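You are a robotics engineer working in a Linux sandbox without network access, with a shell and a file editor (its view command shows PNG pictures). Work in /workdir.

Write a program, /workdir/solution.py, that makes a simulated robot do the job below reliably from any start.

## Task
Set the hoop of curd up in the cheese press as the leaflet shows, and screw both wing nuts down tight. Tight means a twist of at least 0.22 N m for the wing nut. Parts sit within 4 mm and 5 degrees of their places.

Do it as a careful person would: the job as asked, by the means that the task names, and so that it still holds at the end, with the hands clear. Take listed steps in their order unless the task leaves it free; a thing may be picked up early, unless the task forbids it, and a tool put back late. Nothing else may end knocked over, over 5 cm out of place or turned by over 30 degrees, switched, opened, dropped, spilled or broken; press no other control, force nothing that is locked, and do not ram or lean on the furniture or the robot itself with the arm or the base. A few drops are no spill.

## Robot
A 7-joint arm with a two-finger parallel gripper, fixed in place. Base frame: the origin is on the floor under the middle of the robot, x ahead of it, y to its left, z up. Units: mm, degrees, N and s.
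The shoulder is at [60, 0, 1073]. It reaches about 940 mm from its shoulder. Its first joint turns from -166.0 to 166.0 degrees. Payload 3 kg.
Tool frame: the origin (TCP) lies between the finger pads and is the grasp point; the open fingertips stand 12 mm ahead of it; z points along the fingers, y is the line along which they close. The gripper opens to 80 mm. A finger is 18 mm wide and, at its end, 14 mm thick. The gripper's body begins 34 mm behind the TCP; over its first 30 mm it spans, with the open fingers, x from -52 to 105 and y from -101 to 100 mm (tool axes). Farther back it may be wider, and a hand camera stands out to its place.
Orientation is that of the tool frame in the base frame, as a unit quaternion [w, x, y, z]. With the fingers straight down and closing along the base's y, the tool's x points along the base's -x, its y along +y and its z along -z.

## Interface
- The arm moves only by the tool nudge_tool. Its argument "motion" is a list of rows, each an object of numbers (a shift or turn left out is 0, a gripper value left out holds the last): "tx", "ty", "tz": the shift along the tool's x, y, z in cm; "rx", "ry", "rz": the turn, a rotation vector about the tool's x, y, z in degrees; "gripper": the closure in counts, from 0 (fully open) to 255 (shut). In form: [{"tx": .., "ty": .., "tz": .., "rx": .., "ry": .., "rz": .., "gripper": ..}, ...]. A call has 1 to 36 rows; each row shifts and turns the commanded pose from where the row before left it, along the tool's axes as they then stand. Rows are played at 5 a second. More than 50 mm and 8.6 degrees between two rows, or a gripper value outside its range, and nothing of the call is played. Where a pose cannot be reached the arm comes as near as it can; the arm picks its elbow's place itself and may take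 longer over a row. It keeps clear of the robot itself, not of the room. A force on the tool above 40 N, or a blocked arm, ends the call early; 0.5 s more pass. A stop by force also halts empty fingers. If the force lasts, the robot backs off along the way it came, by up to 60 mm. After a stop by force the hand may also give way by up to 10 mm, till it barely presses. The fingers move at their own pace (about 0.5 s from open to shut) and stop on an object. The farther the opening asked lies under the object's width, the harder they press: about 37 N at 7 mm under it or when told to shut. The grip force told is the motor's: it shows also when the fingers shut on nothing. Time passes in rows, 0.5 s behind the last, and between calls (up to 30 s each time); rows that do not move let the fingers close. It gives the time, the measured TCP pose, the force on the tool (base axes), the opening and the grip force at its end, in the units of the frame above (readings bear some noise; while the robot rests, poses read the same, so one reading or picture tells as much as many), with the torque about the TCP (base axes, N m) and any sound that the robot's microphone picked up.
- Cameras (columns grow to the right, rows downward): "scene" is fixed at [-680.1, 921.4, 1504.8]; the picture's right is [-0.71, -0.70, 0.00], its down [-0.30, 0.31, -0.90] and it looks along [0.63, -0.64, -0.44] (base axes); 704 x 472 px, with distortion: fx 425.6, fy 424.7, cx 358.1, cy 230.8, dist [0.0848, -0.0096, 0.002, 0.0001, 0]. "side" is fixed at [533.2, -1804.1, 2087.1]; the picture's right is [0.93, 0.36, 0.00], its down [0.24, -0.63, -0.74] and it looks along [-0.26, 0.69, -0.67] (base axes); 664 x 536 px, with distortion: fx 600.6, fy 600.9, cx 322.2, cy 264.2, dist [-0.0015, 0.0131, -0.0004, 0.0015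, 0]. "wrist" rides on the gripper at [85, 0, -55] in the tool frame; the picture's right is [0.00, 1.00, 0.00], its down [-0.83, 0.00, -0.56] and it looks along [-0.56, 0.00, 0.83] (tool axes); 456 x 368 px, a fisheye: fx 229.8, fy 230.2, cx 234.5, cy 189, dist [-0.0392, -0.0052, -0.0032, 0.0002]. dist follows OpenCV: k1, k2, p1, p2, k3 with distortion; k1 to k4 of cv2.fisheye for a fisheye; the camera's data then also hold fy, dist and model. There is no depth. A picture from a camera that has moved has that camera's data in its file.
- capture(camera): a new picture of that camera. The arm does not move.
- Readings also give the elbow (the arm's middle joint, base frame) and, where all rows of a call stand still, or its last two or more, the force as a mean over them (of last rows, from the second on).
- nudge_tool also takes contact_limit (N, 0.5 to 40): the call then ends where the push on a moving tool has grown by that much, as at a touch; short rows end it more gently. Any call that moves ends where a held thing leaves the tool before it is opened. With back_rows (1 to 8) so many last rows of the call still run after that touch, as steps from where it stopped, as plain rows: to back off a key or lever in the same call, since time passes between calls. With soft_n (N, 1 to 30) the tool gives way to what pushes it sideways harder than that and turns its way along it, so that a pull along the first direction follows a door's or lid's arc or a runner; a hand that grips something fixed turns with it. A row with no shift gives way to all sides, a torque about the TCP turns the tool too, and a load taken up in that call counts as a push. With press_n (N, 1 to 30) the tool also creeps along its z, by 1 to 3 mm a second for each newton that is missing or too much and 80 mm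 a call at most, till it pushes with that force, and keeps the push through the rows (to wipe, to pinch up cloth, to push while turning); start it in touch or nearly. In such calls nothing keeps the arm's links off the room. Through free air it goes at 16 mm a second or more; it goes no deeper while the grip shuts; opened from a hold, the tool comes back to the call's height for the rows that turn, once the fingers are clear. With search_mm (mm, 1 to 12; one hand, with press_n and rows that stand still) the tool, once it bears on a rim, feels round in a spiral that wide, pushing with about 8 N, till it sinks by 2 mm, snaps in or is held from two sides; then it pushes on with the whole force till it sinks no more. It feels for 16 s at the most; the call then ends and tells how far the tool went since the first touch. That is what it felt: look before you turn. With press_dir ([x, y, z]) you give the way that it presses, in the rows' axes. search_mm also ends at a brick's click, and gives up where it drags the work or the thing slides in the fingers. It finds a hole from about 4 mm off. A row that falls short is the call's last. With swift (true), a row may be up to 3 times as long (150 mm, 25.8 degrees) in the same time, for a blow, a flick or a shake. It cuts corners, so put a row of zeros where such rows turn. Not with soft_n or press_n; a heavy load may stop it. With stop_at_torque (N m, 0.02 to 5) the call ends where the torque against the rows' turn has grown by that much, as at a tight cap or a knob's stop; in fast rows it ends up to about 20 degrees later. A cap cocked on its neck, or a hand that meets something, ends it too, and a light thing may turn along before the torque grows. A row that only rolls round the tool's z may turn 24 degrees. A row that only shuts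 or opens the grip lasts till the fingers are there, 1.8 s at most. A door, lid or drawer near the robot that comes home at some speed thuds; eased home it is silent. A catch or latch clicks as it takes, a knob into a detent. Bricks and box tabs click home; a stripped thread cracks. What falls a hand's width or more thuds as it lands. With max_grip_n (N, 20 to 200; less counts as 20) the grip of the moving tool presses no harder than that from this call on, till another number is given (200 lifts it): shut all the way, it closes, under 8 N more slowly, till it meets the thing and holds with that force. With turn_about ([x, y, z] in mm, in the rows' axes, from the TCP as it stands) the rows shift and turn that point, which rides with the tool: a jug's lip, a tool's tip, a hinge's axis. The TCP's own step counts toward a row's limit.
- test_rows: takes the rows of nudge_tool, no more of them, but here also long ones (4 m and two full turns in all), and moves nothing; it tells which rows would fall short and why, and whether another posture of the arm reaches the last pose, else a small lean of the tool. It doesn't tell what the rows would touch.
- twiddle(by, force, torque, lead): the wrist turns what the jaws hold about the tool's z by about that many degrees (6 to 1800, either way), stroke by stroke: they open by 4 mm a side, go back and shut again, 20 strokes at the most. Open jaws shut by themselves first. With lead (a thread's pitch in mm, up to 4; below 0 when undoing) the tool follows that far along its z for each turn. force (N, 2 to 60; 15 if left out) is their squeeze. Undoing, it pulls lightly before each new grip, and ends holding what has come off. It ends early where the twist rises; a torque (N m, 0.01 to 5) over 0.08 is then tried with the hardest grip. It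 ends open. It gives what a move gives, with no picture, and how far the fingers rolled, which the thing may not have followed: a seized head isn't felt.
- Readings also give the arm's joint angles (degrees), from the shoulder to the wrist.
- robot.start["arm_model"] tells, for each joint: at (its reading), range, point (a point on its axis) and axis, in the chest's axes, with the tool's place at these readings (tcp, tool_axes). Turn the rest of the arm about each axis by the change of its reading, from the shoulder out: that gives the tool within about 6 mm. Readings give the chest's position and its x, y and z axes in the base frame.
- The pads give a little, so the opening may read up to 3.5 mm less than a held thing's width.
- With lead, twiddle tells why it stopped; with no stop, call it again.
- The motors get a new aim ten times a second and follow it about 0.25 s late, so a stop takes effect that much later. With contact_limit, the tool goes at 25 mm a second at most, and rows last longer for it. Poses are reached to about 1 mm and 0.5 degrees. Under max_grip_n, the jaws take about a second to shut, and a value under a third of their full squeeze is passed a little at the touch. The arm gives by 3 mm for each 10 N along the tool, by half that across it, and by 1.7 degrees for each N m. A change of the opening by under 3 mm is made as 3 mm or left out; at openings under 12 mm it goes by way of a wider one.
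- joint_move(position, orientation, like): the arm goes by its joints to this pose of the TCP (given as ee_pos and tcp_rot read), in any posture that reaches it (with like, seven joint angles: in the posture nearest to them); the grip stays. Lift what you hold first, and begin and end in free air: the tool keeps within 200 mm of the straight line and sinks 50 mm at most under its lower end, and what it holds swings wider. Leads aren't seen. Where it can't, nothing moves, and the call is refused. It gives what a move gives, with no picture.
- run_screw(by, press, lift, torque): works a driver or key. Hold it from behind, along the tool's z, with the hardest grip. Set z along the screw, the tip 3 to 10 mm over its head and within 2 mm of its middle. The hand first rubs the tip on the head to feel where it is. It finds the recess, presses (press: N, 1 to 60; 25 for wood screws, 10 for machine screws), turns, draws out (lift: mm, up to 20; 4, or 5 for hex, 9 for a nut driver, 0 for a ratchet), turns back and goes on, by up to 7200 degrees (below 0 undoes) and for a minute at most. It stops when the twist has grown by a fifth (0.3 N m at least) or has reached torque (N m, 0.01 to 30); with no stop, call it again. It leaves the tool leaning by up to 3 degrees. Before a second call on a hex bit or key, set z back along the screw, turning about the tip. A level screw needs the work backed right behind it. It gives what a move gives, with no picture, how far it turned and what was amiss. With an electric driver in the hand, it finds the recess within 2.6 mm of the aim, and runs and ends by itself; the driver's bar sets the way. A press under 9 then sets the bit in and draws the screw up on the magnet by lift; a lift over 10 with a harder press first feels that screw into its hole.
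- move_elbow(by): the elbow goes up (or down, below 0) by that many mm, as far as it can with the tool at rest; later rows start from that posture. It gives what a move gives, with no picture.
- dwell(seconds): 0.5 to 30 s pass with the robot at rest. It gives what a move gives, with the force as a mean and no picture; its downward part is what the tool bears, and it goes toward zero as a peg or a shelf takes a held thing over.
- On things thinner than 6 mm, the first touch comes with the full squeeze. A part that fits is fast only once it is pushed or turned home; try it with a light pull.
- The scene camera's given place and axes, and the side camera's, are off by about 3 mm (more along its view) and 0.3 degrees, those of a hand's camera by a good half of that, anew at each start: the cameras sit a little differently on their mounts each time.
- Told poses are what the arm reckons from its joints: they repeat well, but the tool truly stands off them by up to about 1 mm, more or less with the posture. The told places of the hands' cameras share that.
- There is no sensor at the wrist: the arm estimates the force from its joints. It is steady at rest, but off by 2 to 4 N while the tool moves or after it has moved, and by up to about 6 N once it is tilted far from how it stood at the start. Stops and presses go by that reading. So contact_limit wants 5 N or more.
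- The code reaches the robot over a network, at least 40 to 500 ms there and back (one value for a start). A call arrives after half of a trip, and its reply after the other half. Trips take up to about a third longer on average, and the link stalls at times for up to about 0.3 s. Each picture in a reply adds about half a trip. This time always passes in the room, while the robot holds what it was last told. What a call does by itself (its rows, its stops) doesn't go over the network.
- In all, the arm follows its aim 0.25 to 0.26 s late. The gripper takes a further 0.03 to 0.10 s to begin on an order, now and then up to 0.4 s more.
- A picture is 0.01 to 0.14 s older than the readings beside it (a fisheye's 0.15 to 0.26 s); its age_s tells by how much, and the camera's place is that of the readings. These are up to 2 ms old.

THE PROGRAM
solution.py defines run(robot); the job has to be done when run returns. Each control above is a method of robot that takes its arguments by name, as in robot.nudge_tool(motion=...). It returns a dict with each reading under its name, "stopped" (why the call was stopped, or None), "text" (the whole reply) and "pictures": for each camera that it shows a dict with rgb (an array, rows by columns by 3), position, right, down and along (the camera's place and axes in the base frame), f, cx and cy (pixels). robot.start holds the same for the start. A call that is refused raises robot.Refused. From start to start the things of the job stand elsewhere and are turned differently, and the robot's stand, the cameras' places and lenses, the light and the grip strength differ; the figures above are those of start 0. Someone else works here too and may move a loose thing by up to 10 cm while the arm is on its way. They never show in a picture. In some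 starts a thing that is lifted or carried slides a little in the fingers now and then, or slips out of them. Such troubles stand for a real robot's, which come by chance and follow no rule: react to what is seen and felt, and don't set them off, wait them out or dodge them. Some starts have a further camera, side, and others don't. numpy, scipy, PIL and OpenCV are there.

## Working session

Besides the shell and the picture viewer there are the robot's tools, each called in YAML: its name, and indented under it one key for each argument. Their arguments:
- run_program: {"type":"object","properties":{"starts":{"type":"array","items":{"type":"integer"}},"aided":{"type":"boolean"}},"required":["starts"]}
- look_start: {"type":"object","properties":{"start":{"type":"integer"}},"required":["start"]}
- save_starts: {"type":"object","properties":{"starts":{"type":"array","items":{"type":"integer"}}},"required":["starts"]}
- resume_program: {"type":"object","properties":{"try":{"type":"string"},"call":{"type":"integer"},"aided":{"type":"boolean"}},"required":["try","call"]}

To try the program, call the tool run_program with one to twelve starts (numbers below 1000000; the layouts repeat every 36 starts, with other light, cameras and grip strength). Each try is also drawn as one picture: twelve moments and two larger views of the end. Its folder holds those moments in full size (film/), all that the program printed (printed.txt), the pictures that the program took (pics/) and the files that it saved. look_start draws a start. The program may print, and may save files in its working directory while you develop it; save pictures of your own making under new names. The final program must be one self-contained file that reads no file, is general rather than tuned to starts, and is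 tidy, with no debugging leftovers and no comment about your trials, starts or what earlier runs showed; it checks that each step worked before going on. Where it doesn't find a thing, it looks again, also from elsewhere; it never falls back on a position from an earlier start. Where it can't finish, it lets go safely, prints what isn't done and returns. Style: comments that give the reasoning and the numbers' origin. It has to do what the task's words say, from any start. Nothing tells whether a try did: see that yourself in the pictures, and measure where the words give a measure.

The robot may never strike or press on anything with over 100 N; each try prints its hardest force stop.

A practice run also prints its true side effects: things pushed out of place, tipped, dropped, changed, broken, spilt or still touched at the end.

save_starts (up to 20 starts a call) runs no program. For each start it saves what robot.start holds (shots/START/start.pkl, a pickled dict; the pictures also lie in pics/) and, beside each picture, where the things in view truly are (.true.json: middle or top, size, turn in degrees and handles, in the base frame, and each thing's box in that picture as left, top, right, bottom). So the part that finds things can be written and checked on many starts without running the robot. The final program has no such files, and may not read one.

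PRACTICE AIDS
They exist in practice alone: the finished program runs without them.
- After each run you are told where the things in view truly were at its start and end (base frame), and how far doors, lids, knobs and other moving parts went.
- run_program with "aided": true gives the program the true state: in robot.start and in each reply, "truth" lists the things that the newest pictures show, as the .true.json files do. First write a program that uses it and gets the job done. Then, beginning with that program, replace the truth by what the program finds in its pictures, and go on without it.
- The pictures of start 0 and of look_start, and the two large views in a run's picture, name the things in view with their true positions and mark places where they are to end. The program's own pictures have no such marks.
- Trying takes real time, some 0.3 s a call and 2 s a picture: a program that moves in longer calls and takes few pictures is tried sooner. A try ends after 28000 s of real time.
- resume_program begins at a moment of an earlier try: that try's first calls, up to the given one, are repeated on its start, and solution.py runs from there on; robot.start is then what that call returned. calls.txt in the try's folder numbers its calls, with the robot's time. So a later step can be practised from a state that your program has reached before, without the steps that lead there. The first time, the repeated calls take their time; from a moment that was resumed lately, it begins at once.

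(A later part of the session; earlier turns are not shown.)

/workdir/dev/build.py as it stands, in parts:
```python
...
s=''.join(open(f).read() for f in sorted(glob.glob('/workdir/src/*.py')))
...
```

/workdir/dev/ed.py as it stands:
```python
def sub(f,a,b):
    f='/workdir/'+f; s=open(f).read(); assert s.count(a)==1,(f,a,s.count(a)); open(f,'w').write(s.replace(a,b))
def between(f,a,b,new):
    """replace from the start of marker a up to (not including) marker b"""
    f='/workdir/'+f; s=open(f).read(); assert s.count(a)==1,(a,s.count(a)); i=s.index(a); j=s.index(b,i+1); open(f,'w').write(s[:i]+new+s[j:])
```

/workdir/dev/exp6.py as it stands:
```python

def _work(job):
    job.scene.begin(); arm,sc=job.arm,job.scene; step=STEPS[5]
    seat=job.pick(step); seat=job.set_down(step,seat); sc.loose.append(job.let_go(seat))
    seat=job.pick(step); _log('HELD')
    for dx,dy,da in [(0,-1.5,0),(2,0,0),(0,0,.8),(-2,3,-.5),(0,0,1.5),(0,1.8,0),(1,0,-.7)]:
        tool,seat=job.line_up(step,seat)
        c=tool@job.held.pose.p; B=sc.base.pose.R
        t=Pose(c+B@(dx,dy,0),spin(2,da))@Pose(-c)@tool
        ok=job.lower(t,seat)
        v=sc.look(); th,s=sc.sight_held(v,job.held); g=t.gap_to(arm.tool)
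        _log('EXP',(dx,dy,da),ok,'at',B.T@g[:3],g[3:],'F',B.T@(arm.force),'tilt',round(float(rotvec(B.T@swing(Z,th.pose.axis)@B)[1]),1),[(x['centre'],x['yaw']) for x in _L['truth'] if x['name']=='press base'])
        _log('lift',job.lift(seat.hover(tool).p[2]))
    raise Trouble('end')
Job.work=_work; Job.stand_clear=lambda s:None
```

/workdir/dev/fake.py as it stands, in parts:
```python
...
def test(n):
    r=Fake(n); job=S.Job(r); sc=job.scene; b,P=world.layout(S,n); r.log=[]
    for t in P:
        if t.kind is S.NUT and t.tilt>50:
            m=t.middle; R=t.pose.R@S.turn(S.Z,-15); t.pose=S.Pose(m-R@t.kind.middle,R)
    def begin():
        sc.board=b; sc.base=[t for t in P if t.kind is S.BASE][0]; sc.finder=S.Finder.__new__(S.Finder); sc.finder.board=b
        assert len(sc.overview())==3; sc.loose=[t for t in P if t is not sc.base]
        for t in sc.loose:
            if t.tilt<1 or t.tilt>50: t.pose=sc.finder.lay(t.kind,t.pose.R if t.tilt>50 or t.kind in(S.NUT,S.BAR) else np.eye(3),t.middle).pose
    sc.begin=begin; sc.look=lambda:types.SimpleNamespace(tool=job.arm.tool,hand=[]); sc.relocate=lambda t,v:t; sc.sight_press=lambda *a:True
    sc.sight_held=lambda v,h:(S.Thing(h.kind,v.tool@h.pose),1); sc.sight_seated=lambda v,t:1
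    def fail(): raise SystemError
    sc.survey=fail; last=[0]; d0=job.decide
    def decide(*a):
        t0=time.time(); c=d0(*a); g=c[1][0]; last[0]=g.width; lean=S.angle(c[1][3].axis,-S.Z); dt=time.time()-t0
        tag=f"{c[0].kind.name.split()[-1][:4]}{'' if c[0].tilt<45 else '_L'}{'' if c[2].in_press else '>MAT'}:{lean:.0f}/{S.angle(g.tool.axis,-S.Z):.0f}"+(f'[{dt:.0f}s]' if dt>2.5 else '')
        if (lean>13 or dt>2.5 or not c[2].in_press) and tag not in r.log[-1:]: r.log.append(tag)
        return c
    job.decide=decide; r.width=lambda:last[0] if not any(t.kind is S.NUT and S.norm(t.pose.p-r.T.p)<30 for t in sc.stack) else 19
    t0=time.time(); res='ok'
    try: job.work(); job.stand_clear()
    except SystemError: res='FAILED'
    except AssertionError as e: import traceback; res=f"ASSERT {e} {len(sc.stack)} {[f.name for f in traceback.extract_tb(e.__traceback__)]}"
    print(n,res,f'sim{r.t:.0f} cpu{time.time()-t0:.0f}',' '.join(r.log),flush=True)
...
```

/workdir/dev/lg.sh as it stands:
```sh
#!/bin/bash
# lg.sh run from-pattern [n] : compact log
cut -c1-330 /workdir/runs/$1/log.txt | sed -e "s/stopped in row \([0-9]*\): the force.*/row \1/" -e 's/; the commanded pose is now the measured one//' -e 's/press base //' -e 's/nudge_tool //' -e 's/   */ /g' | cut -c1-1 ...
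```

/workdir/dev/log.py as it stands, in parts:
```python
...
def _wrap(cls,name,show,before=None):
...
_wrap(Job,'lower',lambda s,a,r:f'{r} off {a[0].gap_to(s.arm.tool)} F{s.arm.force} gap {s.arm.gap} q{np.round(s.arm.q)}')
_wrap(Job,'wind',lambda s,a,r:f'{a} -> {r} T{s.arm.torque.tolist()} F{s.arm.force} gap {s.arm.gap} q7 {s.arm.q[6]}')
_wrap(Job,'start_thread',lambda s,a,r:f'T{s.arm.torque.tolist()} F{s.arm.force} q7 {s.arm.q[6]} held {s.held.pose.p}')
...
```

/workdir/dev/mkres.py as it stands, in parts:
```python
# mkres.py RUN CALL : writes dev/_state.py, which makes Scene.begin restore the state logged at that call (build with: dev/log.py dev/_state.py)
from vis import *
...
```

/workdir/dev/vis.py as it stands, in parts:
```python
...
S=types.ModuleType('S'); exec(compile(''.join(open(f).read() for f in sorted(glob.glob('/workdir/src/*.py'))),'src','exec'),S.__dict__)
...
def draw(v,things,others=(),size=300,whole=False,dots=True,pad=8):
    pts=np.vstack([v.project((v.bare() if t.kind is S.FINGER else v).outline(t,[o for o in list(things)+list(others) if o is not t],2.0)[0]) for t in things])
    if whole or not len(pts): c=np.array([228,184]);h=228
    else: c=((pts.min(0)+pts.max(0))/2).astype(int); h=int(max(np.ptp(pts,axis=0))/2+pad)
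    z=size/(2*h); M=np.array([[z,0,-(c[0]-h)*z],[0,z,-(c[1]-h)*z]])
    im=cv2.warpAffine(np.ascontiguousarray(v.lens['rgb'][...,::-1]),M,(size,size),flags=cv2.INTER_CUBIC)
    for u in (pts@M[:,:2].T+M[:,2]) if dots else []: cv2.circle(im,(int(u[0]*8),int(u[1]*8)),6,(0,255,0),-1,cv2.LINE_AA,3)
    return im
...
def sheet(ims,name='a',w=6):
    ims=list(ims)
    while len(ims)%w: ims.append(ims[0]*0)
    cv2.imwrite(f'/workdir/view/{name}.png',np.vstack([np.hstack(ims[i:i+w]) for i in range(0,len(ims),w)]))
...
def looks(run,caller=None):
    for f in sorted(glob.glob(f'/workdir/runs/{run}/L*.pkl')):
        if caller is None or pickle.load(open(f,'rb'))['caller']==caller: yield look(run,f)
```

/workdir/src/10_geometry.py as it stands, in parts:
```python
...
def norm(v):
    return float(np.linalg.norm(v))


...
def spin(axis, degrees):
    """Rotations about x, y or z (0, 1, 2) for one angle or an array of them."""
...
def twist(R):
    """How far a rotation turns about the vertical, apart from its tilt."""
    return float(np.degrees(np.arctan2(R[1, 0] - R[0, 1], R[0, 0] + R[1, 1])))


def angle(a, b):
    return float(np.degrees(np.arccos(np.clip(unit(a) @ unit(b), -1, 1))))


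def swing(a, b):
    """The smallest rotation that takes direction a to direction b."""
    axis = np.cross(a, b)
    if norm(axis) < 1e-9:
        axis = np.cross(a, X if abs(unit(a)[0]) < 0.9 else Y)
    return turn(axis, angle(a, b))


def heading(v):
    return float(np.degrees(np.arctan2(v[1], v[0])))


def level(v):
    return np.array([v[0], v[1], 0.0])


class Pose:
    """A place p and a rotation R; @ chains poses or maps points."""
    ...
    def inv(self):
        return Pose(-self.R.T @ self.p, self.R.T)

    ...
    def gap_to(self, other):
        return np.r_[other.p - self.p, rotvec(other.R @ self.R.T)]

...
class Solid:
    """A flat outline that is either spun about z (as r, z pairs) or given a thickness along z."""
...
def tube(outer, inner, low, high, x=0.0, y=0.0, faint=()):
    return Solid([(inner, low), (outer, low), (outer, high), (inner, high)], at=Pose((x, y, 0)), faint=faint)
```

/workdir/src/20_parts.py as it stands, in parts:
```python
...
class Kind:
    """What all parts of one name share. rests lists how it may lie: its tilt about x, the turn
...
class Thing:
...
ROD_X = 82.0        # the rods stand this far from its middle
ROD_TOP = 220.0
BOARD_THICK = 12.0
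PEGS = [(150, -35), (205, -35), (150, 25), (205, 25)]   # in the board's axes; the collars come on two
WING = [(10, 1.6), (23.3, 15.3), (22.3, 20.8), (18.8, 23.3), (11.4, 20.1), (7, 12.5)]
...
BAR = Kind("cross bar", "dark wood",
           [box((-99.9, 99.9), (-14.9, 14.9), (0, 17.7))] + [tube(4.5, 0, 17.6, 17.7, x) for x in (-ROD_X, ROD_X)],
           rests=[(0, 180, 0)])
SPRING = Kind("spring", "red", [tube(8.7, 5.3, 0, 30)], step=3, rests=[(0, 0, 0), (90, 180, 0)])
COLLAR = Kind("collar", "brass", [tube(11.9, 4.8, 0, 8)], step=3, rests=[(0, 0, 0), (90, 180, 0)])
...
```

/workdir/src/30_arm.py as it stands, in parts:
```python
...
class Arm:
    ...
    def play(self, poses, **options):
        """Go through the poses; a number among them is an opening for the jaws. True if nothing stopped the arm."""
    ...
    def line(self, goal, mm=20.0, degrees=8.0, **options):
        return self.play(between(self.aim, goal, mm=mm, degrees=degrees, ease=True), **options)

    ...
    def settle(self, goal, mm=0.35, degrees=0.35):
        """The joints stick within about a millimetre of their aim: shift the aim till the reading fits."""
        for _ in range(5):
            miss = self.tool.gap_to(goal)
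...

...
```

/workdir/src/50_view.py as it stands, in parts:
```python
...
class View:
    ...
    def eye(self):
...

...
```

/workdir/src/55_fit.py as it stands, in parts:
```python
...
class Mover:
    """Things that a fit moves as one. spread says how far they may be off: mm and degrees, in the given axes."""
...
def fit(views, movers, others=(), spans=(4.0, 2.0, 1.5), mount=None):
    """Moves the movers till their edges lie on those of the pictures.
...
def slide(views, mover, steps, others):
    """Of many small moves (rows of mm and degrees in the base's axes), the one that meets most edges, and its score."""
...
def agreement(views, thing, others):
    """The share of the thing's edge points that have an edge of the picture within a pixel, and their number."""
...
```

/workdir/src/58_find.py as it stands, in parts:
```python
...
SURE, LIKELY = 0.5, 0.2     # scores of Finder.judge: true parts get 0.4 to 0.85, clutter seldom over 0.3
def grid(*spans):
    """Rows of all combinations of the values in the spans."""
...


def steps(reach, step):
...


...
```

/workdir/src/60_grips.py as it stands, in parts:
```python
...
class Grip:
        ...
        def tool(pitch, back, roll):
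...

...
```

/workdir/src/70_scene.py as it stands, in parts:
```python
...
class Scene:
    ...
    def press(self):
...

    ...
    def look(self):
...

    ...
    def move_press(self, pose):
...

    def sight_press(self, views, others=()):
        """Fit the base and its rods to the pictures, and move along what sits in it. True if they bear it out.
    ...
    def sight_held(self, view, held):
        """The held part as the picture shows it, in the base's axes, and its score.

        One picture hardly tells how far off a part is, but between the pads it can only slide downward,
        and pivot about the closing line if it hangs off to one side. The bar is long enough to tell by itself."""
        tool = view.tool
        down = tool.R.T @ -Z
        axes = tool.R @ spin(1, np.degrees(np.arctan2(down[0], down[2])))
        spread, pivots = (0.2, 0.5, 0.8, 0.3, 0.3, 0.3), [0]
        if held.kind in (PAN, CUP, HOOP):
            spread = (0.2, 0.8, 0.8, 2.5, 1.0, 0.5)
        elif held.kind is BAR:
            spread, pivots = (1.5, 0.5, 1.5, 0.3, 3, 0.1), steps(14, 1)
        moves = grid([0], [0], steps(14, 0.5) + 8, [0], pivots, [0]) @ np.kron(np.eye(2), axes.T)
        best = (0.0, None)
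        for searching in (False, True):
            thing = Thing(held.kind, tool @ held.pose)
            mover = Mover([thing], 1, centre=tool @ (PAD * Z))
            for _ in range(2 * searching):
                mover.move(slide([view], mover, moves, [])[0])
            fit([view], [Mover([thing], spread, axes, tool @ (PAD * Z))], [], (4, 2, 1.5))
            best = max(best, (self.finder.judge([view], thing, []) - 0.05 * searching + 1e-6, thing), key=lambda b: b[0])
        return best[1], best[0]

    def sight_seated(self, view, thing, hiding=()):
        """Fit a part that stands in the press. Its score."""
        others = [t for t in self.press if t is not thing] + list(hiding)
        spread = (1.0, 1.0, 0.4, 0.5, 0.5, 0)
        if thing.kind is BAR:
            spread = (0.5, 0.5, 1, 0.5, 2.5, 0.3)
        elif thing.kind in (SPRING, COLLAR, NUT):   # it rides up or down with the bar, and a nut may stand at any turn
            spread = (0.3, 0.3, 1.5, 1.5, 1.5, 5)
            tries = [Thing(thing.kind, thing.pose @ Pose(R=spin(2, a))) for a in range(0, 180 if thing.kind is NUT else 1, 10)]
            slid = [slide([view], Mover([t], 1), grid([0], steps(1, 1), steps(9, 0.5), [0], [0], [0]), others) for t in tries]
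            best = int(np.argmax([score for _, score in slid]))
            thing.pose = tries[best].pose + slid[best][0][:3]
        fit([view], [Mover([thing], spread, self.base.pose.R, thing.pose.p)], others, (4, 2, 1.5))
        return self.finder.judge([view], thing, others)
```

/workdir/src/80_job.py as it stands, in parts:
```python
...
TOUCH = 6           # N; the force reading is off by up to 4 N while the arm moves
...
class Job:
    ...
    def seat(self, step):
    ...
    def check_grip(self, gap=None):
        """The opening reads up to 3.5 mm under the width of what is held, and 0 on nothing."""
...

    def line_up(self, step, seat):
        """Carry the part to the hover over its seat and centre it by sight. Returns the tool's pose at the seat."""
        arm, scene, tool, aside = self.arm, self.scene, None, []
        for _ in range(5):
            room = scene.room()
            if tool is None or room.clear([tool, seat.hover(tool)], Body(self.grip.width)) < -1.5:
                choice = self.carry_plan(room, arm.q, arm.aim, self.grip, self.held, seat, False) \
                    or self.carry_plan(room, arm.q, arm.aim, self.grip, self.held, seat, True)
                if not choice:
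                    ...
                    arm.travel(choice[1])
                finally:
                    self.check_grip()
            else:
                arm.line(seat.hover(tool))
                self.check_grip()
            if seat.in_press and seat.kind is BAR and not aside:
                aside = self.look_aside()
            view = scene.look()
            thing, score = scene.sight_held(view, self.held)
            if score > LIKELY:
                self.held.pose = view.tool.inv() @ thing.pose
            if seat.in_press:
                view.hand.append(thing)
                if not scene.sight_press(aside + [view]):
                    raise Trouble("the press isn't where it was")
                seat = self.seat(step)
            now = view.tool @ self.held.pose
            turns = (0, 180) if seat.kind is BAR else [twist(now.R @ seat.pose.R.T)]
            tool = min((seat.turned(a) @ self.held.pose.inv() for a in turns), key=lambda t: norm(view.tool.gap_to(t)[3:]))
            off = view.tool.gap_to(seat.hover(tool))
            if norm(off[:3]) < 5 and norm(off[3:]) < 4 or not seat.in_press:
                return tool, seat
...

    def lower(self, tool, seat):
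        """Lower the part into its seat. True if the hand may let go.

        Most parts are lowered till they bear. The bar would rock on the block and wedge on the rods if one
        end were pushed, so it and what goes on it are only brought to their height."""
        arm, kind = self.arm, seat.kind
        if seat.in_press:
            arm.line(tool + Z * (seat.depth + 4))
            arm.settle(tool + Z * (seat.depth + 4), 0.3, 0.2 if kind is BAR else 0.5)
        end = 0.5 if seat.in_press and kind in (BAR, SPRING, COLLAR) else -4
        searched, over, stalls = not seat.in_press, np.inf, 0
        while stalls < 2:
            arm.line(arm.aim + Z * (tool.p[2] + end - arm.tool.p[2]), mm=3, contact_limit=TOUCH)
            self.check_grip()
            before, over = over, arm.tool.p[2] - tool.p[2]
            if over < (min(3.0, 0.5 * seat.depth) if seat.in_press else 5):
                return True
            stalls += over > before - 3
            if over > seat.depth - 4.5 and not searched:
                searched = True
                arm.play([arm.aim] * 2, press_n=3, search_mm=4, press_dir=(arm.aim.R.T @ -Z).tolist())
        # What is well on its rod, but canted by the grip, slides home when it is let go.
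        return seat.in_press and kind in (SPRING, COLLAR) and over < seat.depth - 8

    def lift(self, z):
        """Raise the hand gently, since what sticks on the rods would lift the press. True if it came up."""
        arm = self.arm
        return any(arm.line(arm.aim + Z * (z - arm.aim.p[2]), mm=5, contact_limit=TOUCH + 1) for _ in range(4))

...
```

```bash
cd /workdir; dev/lg.sh 018_start64 "done pusher" 16 | grep "lower\|STOP\|held"; dev/lg.sh 018_start57 "done pusher" 14 | grep "lower\|STOP\|held"; grep -h "lower" runs/018*/log.txt | grep "gap 1[78]\.\|gap 2[23]\." | awk '{$1="";print}' | sed 's/.*off \[//; s/\].*gap/ gap/; s/q\[.*//' | awk '{printf "%s/%s ", $3, $NF}'; cd dev; cat > _a.py <<'E'
from vis import *
P=S.Pose
for rh,rr in ((4.65,2.8),(4.9,2.8),(4.65,3.1),(5.1,3.0)):
  HOLE=S.Kind('hole','dark wood',[S.tube(14,rh,0,17.7,faint=(1,2))]); END=S.Kind('end','plain',[S.Solid([(0,-1.2),(3.9,-1.2),(rr,0),(0,0)])])
  ims=[];out=[]
  for v,sc,held in list(looks('020_start72','_work'))[0:28:2]:
    bar=v.tool@held.pose
    hole=S.Thing(HOLE,min((bar@P((x,0,0)) for x in(-82,82)),key=lambda p:S.norm(p.p-v.eye.p)))
    end=S.Thing(END,min((sc.base.pose@P((x,0,220)) for x in(-82,82)),key=lambda p:S.norm(p.p-v.eye.p)))
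    h0,e0=hole.pose.p,end.pose.p
    for t,o in ((hole,[]),(end,[hole])):
        t.pose+=S.slide([v],S.Mover([t],1),S.grid(S.steps(3,.25),S.steps(3,.25),[0],[0],[0],[0]),o)[0][:3]
        S.fit([v],[S.Mover([t],(1,1,0,0,0,0))],o,(2,1.5))
    B=sc.base.pose.R
    out.append(np.r_[(v.tool.inv()@hole.pose.p),(B.T@(end.pose.p-[449,484,752]))[:2],(B.T@(hole.pose.p-h0))[:2],(B.T@(end.pose.p-e0))[:2],(B.T@(end.pose.p-hole.pose.p))[:2],S.agreement([v],hole,[])[0],S.agreement([v],end,[hole])[0]])
    ims.append(draw(v,[hole,end],size=240))
  out=np.array(out); print(rh,rr,'\n',out.mean(0),'\n',out.std(0))
  if rh==4.9: sheet(ims,w=7); print(out[:,-4:].T)
E
python3 _a.py
```

```text
[ 128 186.4] joint_move {} STOP None F [-0.6, 1.5, 3.0] T [-0.07, 0.0, 0.08] gap 46.7 q [ 44. -19. 2. 143. 1. 56. 91.]
[ 142 205.5] sight_held score 0.58 cross bar tilt0.5/0 err[-0.4 0.6 0.2] dyaw0.1 slid [-0. -0.3 -0.1 0. -0.3 -0.1] 
[ 149 215.6] {'contact_limit': 6} STOP row 20
[ 150 216.8] {'contact_limit': 6} STOP row 3
[ 151 218.1] {'contact_limit': 6} STOP row 3
[ 151 218.1] lower False off [ 0.3 0.8 17.6 0. 0. 0.3] F[-1.3 2.3 3.5] gap 29.4 q[ 44. 26. 2. 103. -1. 51. 100.] 
[ 159 227.1] sight_held score 0.55 cross bar tilt4.6/4 err[-1.3 0.7 0.7] dyaw-0.5 slid [-0.5 -0.2 -3.6 -0.1 -5. 0.2] 
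[ 162 229.5] sight_held score 0.54 cross bar tilt0.4/1 err[-1.1 1.3 -0.4] dyaw-0.5 slid [-0. 0.1 0.4 -0. 0.1 0.1] 
[ 169 240.5] lower True off [-0.4 -0.6 0. -0.1 0.1 -0.2] F[0.1 1.2 1.1] gap 29.4 q[ 42. 27. 4. 104. 4. 48. 96.] 
[ 145 214.7] sight_held score 0.76 cross bar tilt0.1/0 err[-0.4 0.9 0.3] dyaw-0.5 slid [-0.6 0.7 0.1 -0. -0.1 0.2] 
[ 147 220.6] {'contact_limit': 6} STOP row 21
[ 148 221.9] {'contact_limit': 6} STOP row 3
[ 149 223.2] {'contact_limit': 6} STOP row 3
[ 149 223.2] lower False off [-0.5 -0. 17.4 -0. 0.1 0. ] F[-1.4 0.3 2.2] gap 29.5 q[ 50. 14. -12. 121. 4. 45. -99.] 
[ 157 232.0] sight_held score 0.78 cross bar tilt4.1/4 err[-1.3 -0. -0.6] dyaw-0.4 slid [-0.5 0.2 -2.9 0. -4.4 -0. ] 
[ 160 234.2] sight_held score 0.77 cross bar tilt0.3/0 err[-1.1 0. -0.2] dyaw-0.5 slid [ 0.1 -0.2 -0.1 -0. 0.1 -0.1] 
0.2/23.0 0.7/23.0 0.9/18.2 0.7/22.6 0.4/23.2 1./18.4 0.2/23.0 -0./17.2 7.6/17.2 0.4/23.0 0./22.6 0./18.7 -0.9/18.7 0.6/23.8 0.5/23.4 -0.2/23.8 0.4/17.5 0.5/23.0 0.5/23.0 0.3/23.4 0.1/17.6 0.3/17.0 -0.1/23.4 -0.1/22.7 0.2/18.9 0.4/23.7 0.7/23.1 0.9/18.2 1.1/17.4 -0.1/22.6 0.4/22.6 0.5/18.7 4.65 2.8 
 [ 76.82  -1.38  35.66 -82.66  -1.41  -0.33  -0.03  -0.12   0.67   0.24   0.85   0.63   0.51] 
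 [0.15 0.16 0.36 0.22 0.41 0.24 0.25 0.26 0.39 1.01 1.52 0.05 0.07]
4.9 2.8 
 [ 76.76  -1.29  35.65 -82.6   -1.48  -0.26   0.06  -0.06   0.6    0.23   0.7    0.68   0.53] 
 [0.15 0.14 0.36 0.25 0.32 0.24 0.25 0.27 0.33 0.97 1.36 0.05 0.06]
[[ 0.73  0.07  0.26 -0.42  1.29 -0.07  0.58 -2.28  2.26 -0.27  0.06 -0.02  0.78  0.28]
 [ 0.43 -1.35  1.31 -0.16  0.17 -1.36  2.58  1.19  0.42  1.28 -0.77  0.61  3.49  2.01]
 [ 0.69  0.71  0.7   0.58  0.75  0.68  0.7   0.62  0.74  0.72  0.67  0.63  0.68  0.64]
 [ 0.53  0.59  0.55  0.54  0.61  0.58  0.4   0.54  0.5   0.6   0.54  0.53  0.41  0.46]]
4.65 3.1 
 [ 76.82  -1.38  35.66 -82.12  -1.35  -0.33  -0.03   0.42   0.72   0.78   0.91   0.63   0.49] 
 [0.15 0.16 0.36 0.42 0.42 0.24 0.25 0.43 0.38 1.36 1.63 0.05 0.04]
5.1 3.0 
 [ 76.42  -1.33  35.57 -82.49  -1.44   0.08   0.02   0.05   0.64   0.     0.78   0.53   0.47] 
 [0.17 0.15 0.37 0.53 0.37 0.26 0.24 0.52 0.36 1.21 1.4  0.03 0.08]
```

View /workdir/view/a.png

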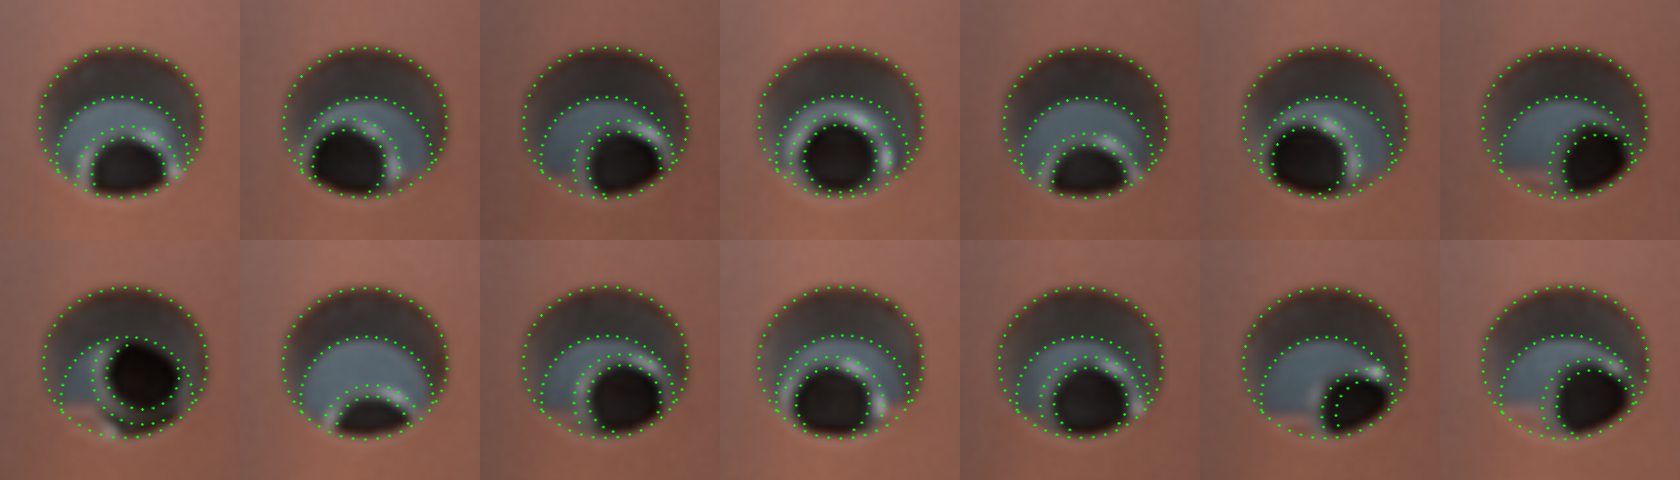

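```bash
cd /workdir; grep -h -B6 -A4 "lower True off.* 7.6 " runs/018*/log.txt | cut -c1-60,150-260 | cut -c1-150; cd dev; python3 - <<'E'
from ed import *
sub('src/20_parts.py',"ROD_TOP = 220.0\n","ROD_TOP = 220.0\nTHREAD_END = 181.0  # below this the rods are a little thicker\n")
sub('src/20_parts.py',"[tube(4.5, 0, 17.6, 17.7, x) for","[tube(4.9, 0, 17.6, 17.7, x) for")
sub('src/20_parts.py',"SPRING = Kind(",'''HOLE = Kind("hole in the bar", "dark wood", [tube(14, 4.9, 0, 17.7, faint=(1, 2))])
ROD_END = Kind("rod's end", "plain", [Solid([(0, -1.2), (3.9, -1.2), (2.8, 0), (0, 0)])])
SPRING = Kind(''')
sub('src/70_scene.py',"    def sight_seated(",'''    def sight_rod(self, view, bar):
        """The camera sees the near rod's end through the bar's hole. Returns where that is, and how far from the hole."""
        def near(poses):
            return min(poses, key=lambda pose: norm(pose.p - view.eye.p))

        hole = Thing(HOLE, near(bar @ Pose(X * x) for x in (-ROD_X, ROD_X)))
        rod = Thing(ROD_END, near(self.base.pose @ Pose((x, 0, ROD_TOP)) for x in (-ROD_X, ROD_X)))
        for thing, hiding in ((hole, []), (rod, [hole])):
            thing.pose += slide([view], Mover([thing], 1), grid(*[steps(2.5, 0.25)] * 2, *[[0]] * 4), hiding)[0][:3]
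            fit([view], [Mover([thing], (1, 1, 0, 0, 0, 0))], hiding, (2, 1.5))
        seen = min(agreement([view], hole, [])[0], agreement([view], rod, [hole])[0]) > 0.25
        return rod.pose.p, level(rod.pose.p - hole.pose.p) * seen

    def sight_seated(''')
between('src/80_job.py',"    def lower(self","    def lift(",'''    def thread_bar(self, tool, seat):
        """Ease the bar over the rods' ends and the step where their thread ends. True if it passed both.

        Its holes have a millimetre of play. The near one is centred by sight, so where the bar catches it is
        turned a little about that one. It is pushed only 4.5 mm on: more would cant it in the pads."""
        arm = self.arm
        for _ in range(3):
            rod, off = self.scene.sight_rod(self.scene.look(), arm.tool @ self.held.pose)
            tool += off + level(arm.tool.p - tool.p)
            arm.settle(tool + Z * (seat.depth + 4), 0.25, 0.15)
            if norm(off) < 0.8:
                break
        for over in (seat.depth, seat.depth + THREAD_END - ROD_TOP):
            for degrees in (0, 0.45, -0.45, 0.9, -0.9):
                turned = Pose(rod, spin(2, degrees)) @ Pose(-rod) @ tool
                if abs(arm.tool.p[2] - turned.p[2] - over - 3) > 1.5:
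                    arm.line(arm.aim + Z * (turned.p[2] + over + 3 - arm.aim.p[2]), mm=3, contact_limit=TOUCH)
                arm.settle(turned + Z * (arm.tool.p[2] - turned.p[2]), 0.3, 0.15)
                arm.line(arm.aim + Z * (turned.p[2] + over - 4.5 - arm.tool.p[2]), mm=1.5, contact_limit=TOUCH)
                self.check_grip()
                if arm.tool.p[2] < turned.p[2] + over - 3.2:
                    tool = turned
                    break
            else:
                return False
        return True

    def lower(self, tool, seat):
        """Lower the part into its seat. True if the hand may let go.

        Most parts are lowered till they bear. The bar would rock on the block and wedge on the rods if one
        end were pushed, so it and what goes on it are only brought to their height."""
        arm, kind = self.arm, seat.kind
        if seat.in_press:
            arm.line(tool + Z * (seat.depth + 4))
            arm.settle(tool + Z * (seat.depth + 4), 0.3, 0.2 if kind is BAR else 0.5)
            if kind is BAR and not self.thread_bar(tool, seat):
                return False
        end = 0.5 if seat.in_press and kind in (BAR, SPRING, COLLAR) else -4
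        searched, over, stalls = kind is BAR or not seat.in_press, np.inf, 0
        while stalls < 2:
            arm.line(arm.aim + Z * (tool.p[2] + end - arm.tool.p[2]), mm=3, contact_limit=TOUCH)
            self.check_grip()
            before, over = over, arm.tool.p[2] - tool.p[2]
            if over < (min(3.0, 0.5 * seat.depth) if seat.in_press else 5):
                return True
            stalls += over > before - 3
            if over > seat.depth - 4.5 and not searched:
                searched = True
                arm.play([arm.aim] * 2, press_n=3, search_mm=4, press_dir=(arm.aim.R.T @ -Z).tolist())
        # What is well on its rod, but canted by the grip, slides home when it is let go.
        return seat.in_press and kind in (SPRING, COLLAR) and over < seat.depth - 8

''')
sub('dev/log.py',"_wrap(Job,'wind'","_wrap(Scene,'sight_rod',lambda s,a,r:f'{s.base.pose.R.T@r[1]}')\n_wrap(Job,'thread_bar',lambda s,a,r:f'{r} off {a[0].gap_to(s.arm.tool)}')\n_wrap(Job,'wind'")
sub('dev/fake.py',"sc.sight_seated=lambda v,t:1","sc.sight_seated=lambda v,t:1; sc.sight_rod=lambda v,b:(b.p,np.zeros(3))")
sub('dev/exp6.py',"[(0,-1.5,0),(2,0,0),(0,0,.8),(-2,3,-.5),(0,0,1.5),(0,1.8,0),(1,0,-.7)]","[(0,0,0),(1.5,-1,0),(0,0,.5),(-1,1,-.5),(0,0,1),(0,1.8,0),(1,0,-.9)]")
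E
python3 fake.py 0; cd ..; python3 dev/build.py dev/log.py dev/_state.py dev/exp6.py
```

```text
[ 184  298.4] pick gap 17.2 F[ 0.2 -0.1 -1.4] 
[ 187  303.2] sight_held score 0.58 spring tilt0.5/0 err[-1.
[ 187  303.2] sight_press True press base tilt0.0/0 err[-2.7
[ 194  310.3]    nudge_tool {'contact_limit': 6} STOP stoppe lies on the row's line, as far along as the tool got F [1.8, 1.4, -0.8] T [-0.02, 0.22, -
[ 195  313.7]    nudge_tool {'contact_limit': 6} STOP stoppew lies on the row's line, as far along as the tool got F [1.4, 1.8, -1.2] T [-0.04, 0.05, 
[ 196  314.9]    nudge_tool {'contact_limit': 6} STOP stoppe lies on the row's line, as far along as the tool got F [1.2, 0.0, -1.2] T [0.0, 0.18, -0.
[ 196  314.9] lower True off [ 0.6 -0.8  7.6  0.   0.2  0.1]
[ 201  319.8] sight_press True press base tilt0.0/0 err[-1.1
[ 201  319.8] sight_seated score 0.72 spring tilt1.4/0 err[-
[ 201  319.8] put_in ==== done spring cpu1.5
[ 201  319.8] decide collar tilt0 at[150.6 -35.4  15.6] lean
0 ok sim499 cpu10 bar>MAT:0/0 bar:14/14 spri:20/20[3s]
```

resume_program:
  try: "018_start72"
  call: 132
  aided: true

```text
start 72: the program ran to its end; ended at 635 s after 441 calls; force stops 0; side effects: press bar is still touched; picture: runs/022_start72/film.png
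truly, at the start (base frame, mm): press base middle [449.0, 484.0, 862.0], turned -45.0 degrees; drip pan middle [346.0, 636.0, 760.0], turned -45.0 degrees; drain cup middle [227.0, 504.0, 766.0], turned -26.0 degrees; cheese hoop middle [187.0, 651.0, 797.0], turned 125.0 degrees; follower disc middle [675.0, 322.0, 772.0], turned -45.0 degrees; pusher block middle [647.0, 226.0, 770.0], turned 116.0 degrees; cross bar middle [378.0, 357.0, 761.0], turned -45.0 degrees; press spring middle [593.0, 467.0, 767.0], turned 100.0 degrees; brass collar middle [502.0, 325.0, 768.0], turned -45.0 degrees; press spring middle [565.0, 251.0, 767.0], turned -48.0 degrees; brass collar middle [541.0, 286.0, 768.0], turned -45.0 degrees; wing nut middle [767.0, 289.0, 752.0], turned 159.0 degrees; wing nut middle [624.0, 147.0, 752.0], turned 88.0 degrees
truly, at the end (base frame, mm): press base middle [448.0, 484.0, 862.0], turned -44.0 degrees; drip pan middle [447.0, 484.0, 785.0], turned -44.0 degrees; drain cup middle [447.0, 482.0, 795.0], turned -27.0 degrees; cheese hoop middle [447.0, 482.0, 831.0], turned 127.0 degrees; follower disc middle [447.0, 481.0, 866.0], turned -74.0 degrees; pusher block middle [447.0, 481.0, 888.0], turned 117.0 degrees; cross bar middle [447.0, 485.0, 989.0], turned -44.0 degrees; press spring middle [593.0, 467.0, 767.0], turned 100.0 degrees; brass collar middle [502.0, 325.0, 768.0], turned -45.0 degrees; press spring middle [565.0, 251.0, 767.0], turned -48.0 degrees; brass collar middle [541.0, 286.0, 768.0], turned -45.0 degrees; wing nut middle [767.0, 289.0, 752.0], turned 159.0 degrees; wing nut middle [624.0, 147.0, 752.0], turned 88.0 degrees; parts board middle [421.0, 456.0, 755.0], turned -45.0 degrees; leaflet middle [579.0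, 681.0, 873.0], turned -42.0 degrees; lamp chimney middle [470.0, 506.0, 601.0], turned -45.0 degrees
Stopped: end. Not done: cross bar, spring, spring, collar, collar, wing nut, wing nut, tightening the nuts.
```

```bash
cd /workdir; dev/lg.sh 022_start72 HELD 200 | grep -v 'sight_[hp]\|lower '
```

```text
[ 23 210.4] HELD
[ 38 225.7] sight_rod [ 0.7 1. -0. ] 
[ 45 231.0] sight_rod [0. 0. 0.] 
[ 56 241.1] {'contact_limit': 6} STOP row 6
[ 78 265.8] {'contact_limit': 6} STOP row 4
[ 91 278.3] thread_bar True off [-0.2 -0.9 23.4 0.2 0.1 1.5] 
[ 92 279.8] {'contact_limit': 6} STOP row 4
[ 93 281.0] {'contact_limit': 6} STOP row 3
[ 94 282.3] {'contact_limit': 6} STOP row 3
[ 96 283.4] EXP (0, 0, 0) False at [-0.4 1.5 21.4] [-0.4 -0. 1.5] F [-0.8 -6.6 0. ] tilt -3.7 [([448.0, 484.0, 862.0], -45.0)]
[ 97 286.6] lift True
[ 112 299.3] sight_rod [-1.3 0.3 0. ] 
[ 119 304.6] sight_rod [-0.3 0.4 0. ] 
[ 137 323.6] thread_bar True off [ 0.3 -1.9 23.4 0.1 0.3 0.1] 
[ 140 327.1] EXP (1.5, -1, 0) True at [-1.9 1.5 0.2] [0.1 0.3 0.1] F [ 0.1 -0. -1.6] tilt 0.3 [([448.0, 484.0, 862.0], -45.0)]
[ 141 331.2] lift True
[ 156 343.8] sight_rod [-0.1 1.5 0. ] 
[ 163 349.1] sight_rod [ 0.1 0.1 -0. ] 
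[ 174 359.3] {'contact_limit': 6} STOP row 7
[ 195 382.6] thread_bar True off [-0.4 -0.6 21.9 -0. -0.5 -0.4] 
[ 198 386.1] EXP (0, 0, 0.5) True at [-0.3 0.5 1.1] [-0. -0.5 -0.4] F [-0.2 2.8 -1.7] tilt -0.8 [([448.0, 484.0, 862.0], -45.0)]
[ 199 390.1] lift True
[ 214 402.9] sight_rod [ 1.1 -1.7 -0. ] 
[ 221 408.2] sight_rod [-0. 0.3 0. ] 
[ 242 432.2] thread_bar True off [-0.3 0.8 22.4 0.1 0.2 0.3] 
[ 245 435.7] EXP (-1, 1, -0.5) True at [ 0.3 -0.5 0.5] [0.1 0.2 0.3] F [-1.8 0.4 0.1] tilt -1.4 [([448.0, 484.0, 862.0], -45.0)]
[ 246 440.0] lift True
[ 261 452.6] sight_rod [-0.3 1.4 0. ] 
[ 268 457.9] sight_rod [ 0.4 1.3 -0. ] 
[ 275 463.2] sight_rod [ 0.5 0.3 -0. ] 
[ 286 473.6] {'contact_limit': 6} STOP row 7
[ 293 480.6] {'contact_limit': 6} STOP row 6
[ 307 496.9] {'contact_limit': 6} STOP row 6
[ 310 500.2] {'contact_limit': 6} STOP row 5
[ 324 514.2] {'contact_limit': 6} STOP row 7
[ 331 521.3] thread_bar False off [-0.1 -0.1 24.2 0.1 0.3 -1.1] 
[ 333 522.4] EXP (0, 0, 1) False at [ 0. 0.2 24.1] [-0. 0.3 -1.2] F [-2.2 6.1 2.4] tilt -2.0 [([447.0, 484.0, 862.0], -44.0)]
[ 334 524.2] {'contact_limit': 7} STOP row 5
[ 335 526.8] lift True
[ 350 539.4] sight_rod [ 0. -0.8 -0. ] 
[ 357 544.7] sight_rod [-0. 0.2 0. ] 
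[ 375 564.0] thread_bar True off [ 0.6 1.4 21.6 0. 0. -0.4] 
[ 378 567.5] EXP (0, 1.8, 0) True at [ 0.6 -1.1 0.7] [ 0. 0. -0.4] F [-1.4 0.3 -2.2] tilt 0.0 [([448.0, 484.0, 862.0], -44.0)]
[ 379 571.5] lift True
[ 394 584.2] sight_rod [-1.2 -0.8 0. ] 
[ 398 587.1] sight_rod [ 0.7 -0.1 -0. ] 
[ 409 597.5] {'contact_limit': 6} STOP row 7
[ 416 604.6] {'contact_limit': 6} STOP row 6
[ 423 611.8] {'contact_limit': 6} STOP row 7
[ 437 627.7] thread_bar True off [-0.4 -1.6 22.7 0. 0.1 1.1] 
[ 440 631.2] EXP (1, 0, -0.9) True at [-0.9 1. 0.6] [0. 0.1 1.1] F [-1. -1. -2.4] tilt -0.1 [([448.0, 484.0, 862.0], -44.0)]
[ 441 635.2] lift True
[ 441 635.2] END cpu 5.63035246
```

```bash
cd /workdir/dev; cat > _a.py <<'E'
from vis import *
P=S.Pose
for run in ['020_start72','022_start72']+[f'018_start{n}' for n in (38,47,56,57,63,64,72)]:
  out=[];aside=None
  for v,sc,held in looks(run):
    if not held or held.kind is not S.BAR: continue
    if v.caller=='look_aside': aside=v; continue
    if v.caller!='line_up' or aside is None: continue
    r=[]
    for vv in (aside,v):
        t=S.Thing(S.BAR,vv.tool@held.pose); S.fit([vv],[S.Mover([t],(1.5,1.5,1.5,.3,2,1),vv.tool.R,vv.tool.p)],[],(4,2,1.5)); vv.hand.append(t)
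        r.append((S.heading(t.pose.R[:,0])-S.heading(np.cross(vv.tool.R[:,1],S.Z))+90)%180-90)
    b0=sc.base.pose; st=[t.pose for t in sc.stack]; ty=[x['yaw'] for x in v.truth if x['name']=='press base'][0]
    for vs in ([aside],[v],[aside,v]):
        sc.move_press(b0); sc.sight_press(vs); r.append((S.heading(sc.base.pose.R[:,0])-ty+90)%180-90)
    r.append((S.heading(held.pose.R[:,0])+90)%180-90)
    out.append(r); aside=None
  out=np.array(out); print(run,len(out),'bar-tool(aside,hover) base(aside,hover,both) prior',out.mean(0),out.std(0))
E
python3 _a.py
```

```text
020_start72 14 bar-tool(aside,hover) base(aside,hover,both) prior [ 0.02 -0.   -0.05 -0.04 -0.03 -0.02] [0.04 0.03 0.1  0.08 0.08 0.03]
022_start72 7 bar-tool(aside,hover) base(aside,hover,both) prior [-0.08 -0.07  0.01 -0.01  0.01  0.14] [0.45 0.43 0.43 0.25 0.24 0.28]
018_start38 1 bar-tool(aside,hover) base(aside,hover,both) prior [ 0.16  0.16 -0.1   0.01 -0.32  0.  ] [0. 0. 0. 0. 0. 0.]
018_start47 1 bar-tool(aside,hover) base(aside,hover,both) prior [-0.61 -0.57 -0.35 -0.09 -0.19  0.  ] [0. 0. 0. 0. 0. 0.]
018_start56 2 bar-tool(aside,hover) base(aside,hover,both) prior [-0.34 -0.38 -7.41 -0.74 -7.47  0.12] [0.13 0.08 7.07 0.12 7.01 0.12]
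018_start57 6 bar-tool(aside,hover) base(aside,hover,both) prior [-0.2  -0.23 -1.17 -0.08 -1.25  0.07] [0.2  0.16 3.38 1.02 3.33 0.09]
018_start63 1 bar-tool(aside,hover) base(aside,hover,both) prior [ 0.32  0.3  -0.13 -0.14 -0.15  0.  ] [0. 0. 0. 0. 0. 0.]
018_start64 2 bar-tool(aside,hover) base(aside,hover,both) prior [-0.04 -0.05 -0.19 -0.25 -0.11 -0.04] [0.2  0.18 0.04 0.14 0.04 0.04]
018_start72 2 bar-tool(aside,hover) base(aside,hover,both) prior [ 0.48  0.46 -0.14 -0.31 -0.18 -0.15] [0.08 0.06 0.05 0.19 0.12 0.15]
```

```bash
cd /workdir/dev; python3 - <<'E'
from ed import *
sub('src/70_scene.py',"(1.5, 0.5, 1.5, 0.3, 3, 0.1)","(1.5, 1.0, 1.5, 0.3, 3, 1.0)")
sub('src/70_scene.py',"Returns where that is, and how far from the hole.","Returns the hole's place, and the way to the rod.")
sub('src/70_scene.py',"for thing, hiding in ((hole, []), (rod, [hole])):","for thing, hiding in ((hole, [self.base]), (rod, [hole])):")
sub('src/70_scene.py','''        seen = min(agreement([view], hole, [])[0], agreement([view], rod, [hole])[0]) > 0.25
        return rod.pose.p, level(rod.pose.p - hole.pose.p) * seen
''','''        seen = min(agreement([view], hole, [self.base])[0], agreement([view], rod, [hole])[0]) > 0.25
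        return hole.pose.p, level(rod.pose.p - hole.pose.p if seen else told)
''')
sub('src/70_scene.py',"        for thing, hiding in ((hole","        told = rod.pose.p - hole.pose.p\n        for thing, hiding in ((hole")
sub('src/80_job.py','''            view = scene.look()
            thing, score = scene.sight_held(view, self.held)
            if score > LIKELY:
                self.held.pose = view.tool.inv() @ thing.pose
            if seat.in_press:
                view.hand.append(thing)
                if not''','''            view = self.look_at_held()
            if seat.in_press:
                if not''')
sub('src/80_job.py','''        view = scene.look()
        view.hand.append(Thing(BAR, view.tool @ self.held.pose))
        arm.line(hover)
        self.check_grip()
        return [view]
''','''        self.check_grip()
        view = self.look_at_held()
        arm.line(hover)
        self.check_grip()
        return [view]
''')
sub('src/80_job.py','''    def line_up(self''','''    def look_at_held(self):
        """Take a picture, and from it how the part lies in the fingers now."""
        view = self.scene.look()
        thing, score = self.scene.sight_held(view, self.held)
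        if score > LIKELY:
            self.held.pose = view.tool.inv() @ thing.pose
        view.hand.append(thing)
        return view

    def line_up(self''')
between('src/80_job.py',"    def thread_bar(self","    def lower(",'''    def centre_bar(self, z, degrees):
        """Bring the held bar to a height, level, with its near hole on the rod and turned so against the press."""
        arm = self.arm
        arm.line(arm.aim + Z * (z - (arm.tool @ self.held.pose).p[2]), mm=3, contact_limit=TOUCH)
        for _ in range(5):
            self.check_grip()
            view = self.look_at_held()
            bar = view.hand.pop().pose
            hole, off = self.scene.sight_rod(view, bar)
            yaw = (twist(self.scene.base.pose.R @ bar.R.T) + degrees + 90) % 180 - 90
            if norm(off) < 0.4 and abs(yaw) < 0.17 and angle(bar.axis, Z) < 0.8:
                break
            step = Pose(hole + off, spin(2, yaw) @ swing(bar.axis, Z)) @ Pose(-hole)
            arm.line(step @ arm.aim + Z * (z - (step @ bar).p[2]))

    def thread_bar(self):
        """Ease the bar over the rods' ends and the step where their thread ends. True if it passed both.

        Its holes have a millimetre of play. The far one can't be seen, so where the bar catches it is tried
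        1.3 mm to either side. It is pushed only 4.5 mm on: more would cant it in the pads."""
        arm, found = self.arm, 0.0
        for z in self.scene.base.pose.p[2] + np.array([ROD_TOP, THREAD_END]):
            for found in found + np.array([0, 0.45, -0.45]):
                self.centre_bar(z + 3, found)
                arm.line(arm.aim + Z * (z - 4.5 - (arm.tool @ self.held.pose).p[2]), mm=1.5, contact_limit=TOUCH)
                self.check_grip()
                self.look_at_held()
                if (arm.tool @ self.held.pose @ [X * -ROD_X, X * ROD_X])[:, 2].max() < z - 2.2:
                    break
            else:
                return False
        return True

''')
sub('src/80_job.py','''        if seat.in_press:
            arm.line(tool + Z * (seat.depth + 4))
            arm.settle(tool + Z * (seat.depth + 4), 0.3, 0.2 if kind is BAR else 0.5)
            if kind is BAR and not self.thread_bar(tool, seat):
                return False
''','''        if seat.in_press:
            arm.line(tool + Z * (seat.depth + 4))
            if kind is not BAR:
                arm.settle(tool + Z * (seat.depth + 4), 0.3, 0.5)
            elif self.thread_bar():
                tool = arm.tool + Z * (seat.pose.p - arm.tool @ self.held.pose.p)[2]
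            else:
                return False
''')
sub('dev/log.py',"_wrap(Job,'thread_bar',lambda s,a,r:f'{r} off {a[0].gap_to(s.arm.tool)}')","_wrap(Job,'thread_bar',lambda s,a,r:f'{r}')\n_wrap(Job,'centre_bar',lambda s,a,r:f'{a[0]:.0f} {a[1]} F{s.arm.force}')")
sub('dev/log.py',"f'{s.base.pose.R.T@r[1]}')","f'{s.base.pose.R.T@r[1]} yaw {(twist(a[1].R@s.base.pose.R.T)+90)%180-90:.2f} tilt {angle(a[1].axis,Z):.1f} z {a[1].p[2]-s.base.pose.p[2]:.1f}')")
sub('dev/exp6.py',"[(0,0,0),(1.5,-1,0),(0,0,.5),(-1,1,-.5),(0,0,1),(0,1.8,0),(1,0,-.9)]","[(0,0,0),(1.5,-1,0),(0,0,.3),(-1,1,-.3),(0,0,.6),(0,1.8,0),(1,0,-.6)]")
sub('dev/exp6.py',"        ok=job.lower","        sc.base.pose=sc.base.pose@Pose(R=spin(2,da))\n        ok=job.lower")
E
python3 fake.py 0; cd ..; python3 dev/build.py dev/log.py dev/_state.py dev/exp6.py
```

```text
0 ok sim499 cpu9 bar>MAT:0/0 bar:14/14 spri:20/20
```

resume_program:
  try: "018_start72"
  call: 132
  aided: true

```text
start 72: the program ran to its end; ended at 528 s after 349 calls; force stops 0; side effects: press bar is still touched; picture: runs/023_start72/film.png
truly, at the start (base frame, mm): press base middle [449.0, 484.0, 862.0], turned -45.0 degrees; drip pan middle [346.0, 636.0, 760.0], turned -45.0 degrees; drain cup middle [227.0, 504.0, 766.0], turned -26.0 degrees; cheese hoop middle [187.0, 651.0, 797.0], turned 125.0 degrees; follower disc middle [675.0, 322.0, 772.0], turned -45.0 degrees; pusher block middle [647.0, 226.0, 770.0], turned 116.0 degrees; cross bar middle [378.0, 357.0, 761.0], turned -45.0 degrees; press spring middle [593.0, 467.0, 767.0], turned 100.0 degrees; brass collar middle [502.0, 325.0, 768.0], turned -45.0 degrees; press spring middle [565.0, 251.0, 767.0], turned -48.0 degrees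; brass collar middle [541.0, 286.0, 768.0], turned -45.0 degrees; wing nut middle [767.0, 289.0, 752.0], turned 159.0 degrees; wing nut middle [624.0, 147.0, 752.0], turned 88.0 degrees
truly, at the end (base frame, mm): press base middle [449.0, 484.0, 862.0], turned -45.0 degrees; drip pan middle [449.0, 484.0, 785.0], turned -45.0 degrees; drain cup middle [450.0, 484.0, 795.0], turned -28.0 degrees; cheese hoop middle [450.0, 484.0, 831.0], turned 126.0 degrees; follower disc middle [450.0, 483.0, 866.0], turned -75.0 degrees; pusher block middle [450.0, 483.0, 888.0], turned 116.0 degrees; cross bar middle [449.0, 486.0, 990.0], turned -46.0 degrees; press spring middle [593.0, 467.0, 767.0], turned 100.0 degrees; brass collar middle [502.0, 325.0, 768.0], turned -45.0 degrees; press spring middle [565.0, 251.0, 767.0], turned -48.0 degrees; brass collar middle [541.0, 286.0, 768.0], turned -45.0 degrees; wing nut middle [767.0, 289.0, 752.0], turned 159.0 degrees; wing nut middle [624.0, 147.0, 752.0], turned 88.0 degrees; parts board middle [421.0, 456.0, 755.0], turned -45.0 degrees; leaflet middle [579.0, 681.0, 873.0], turned -42.0 degrees; lamp chimney middle [470.0, 506.0, 601.0], turned -45.0 degrees
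Stopped: end. Not done: cross bar, spring, spring, collar, collar, wing nut, wing nut, tightening the nuts.
```

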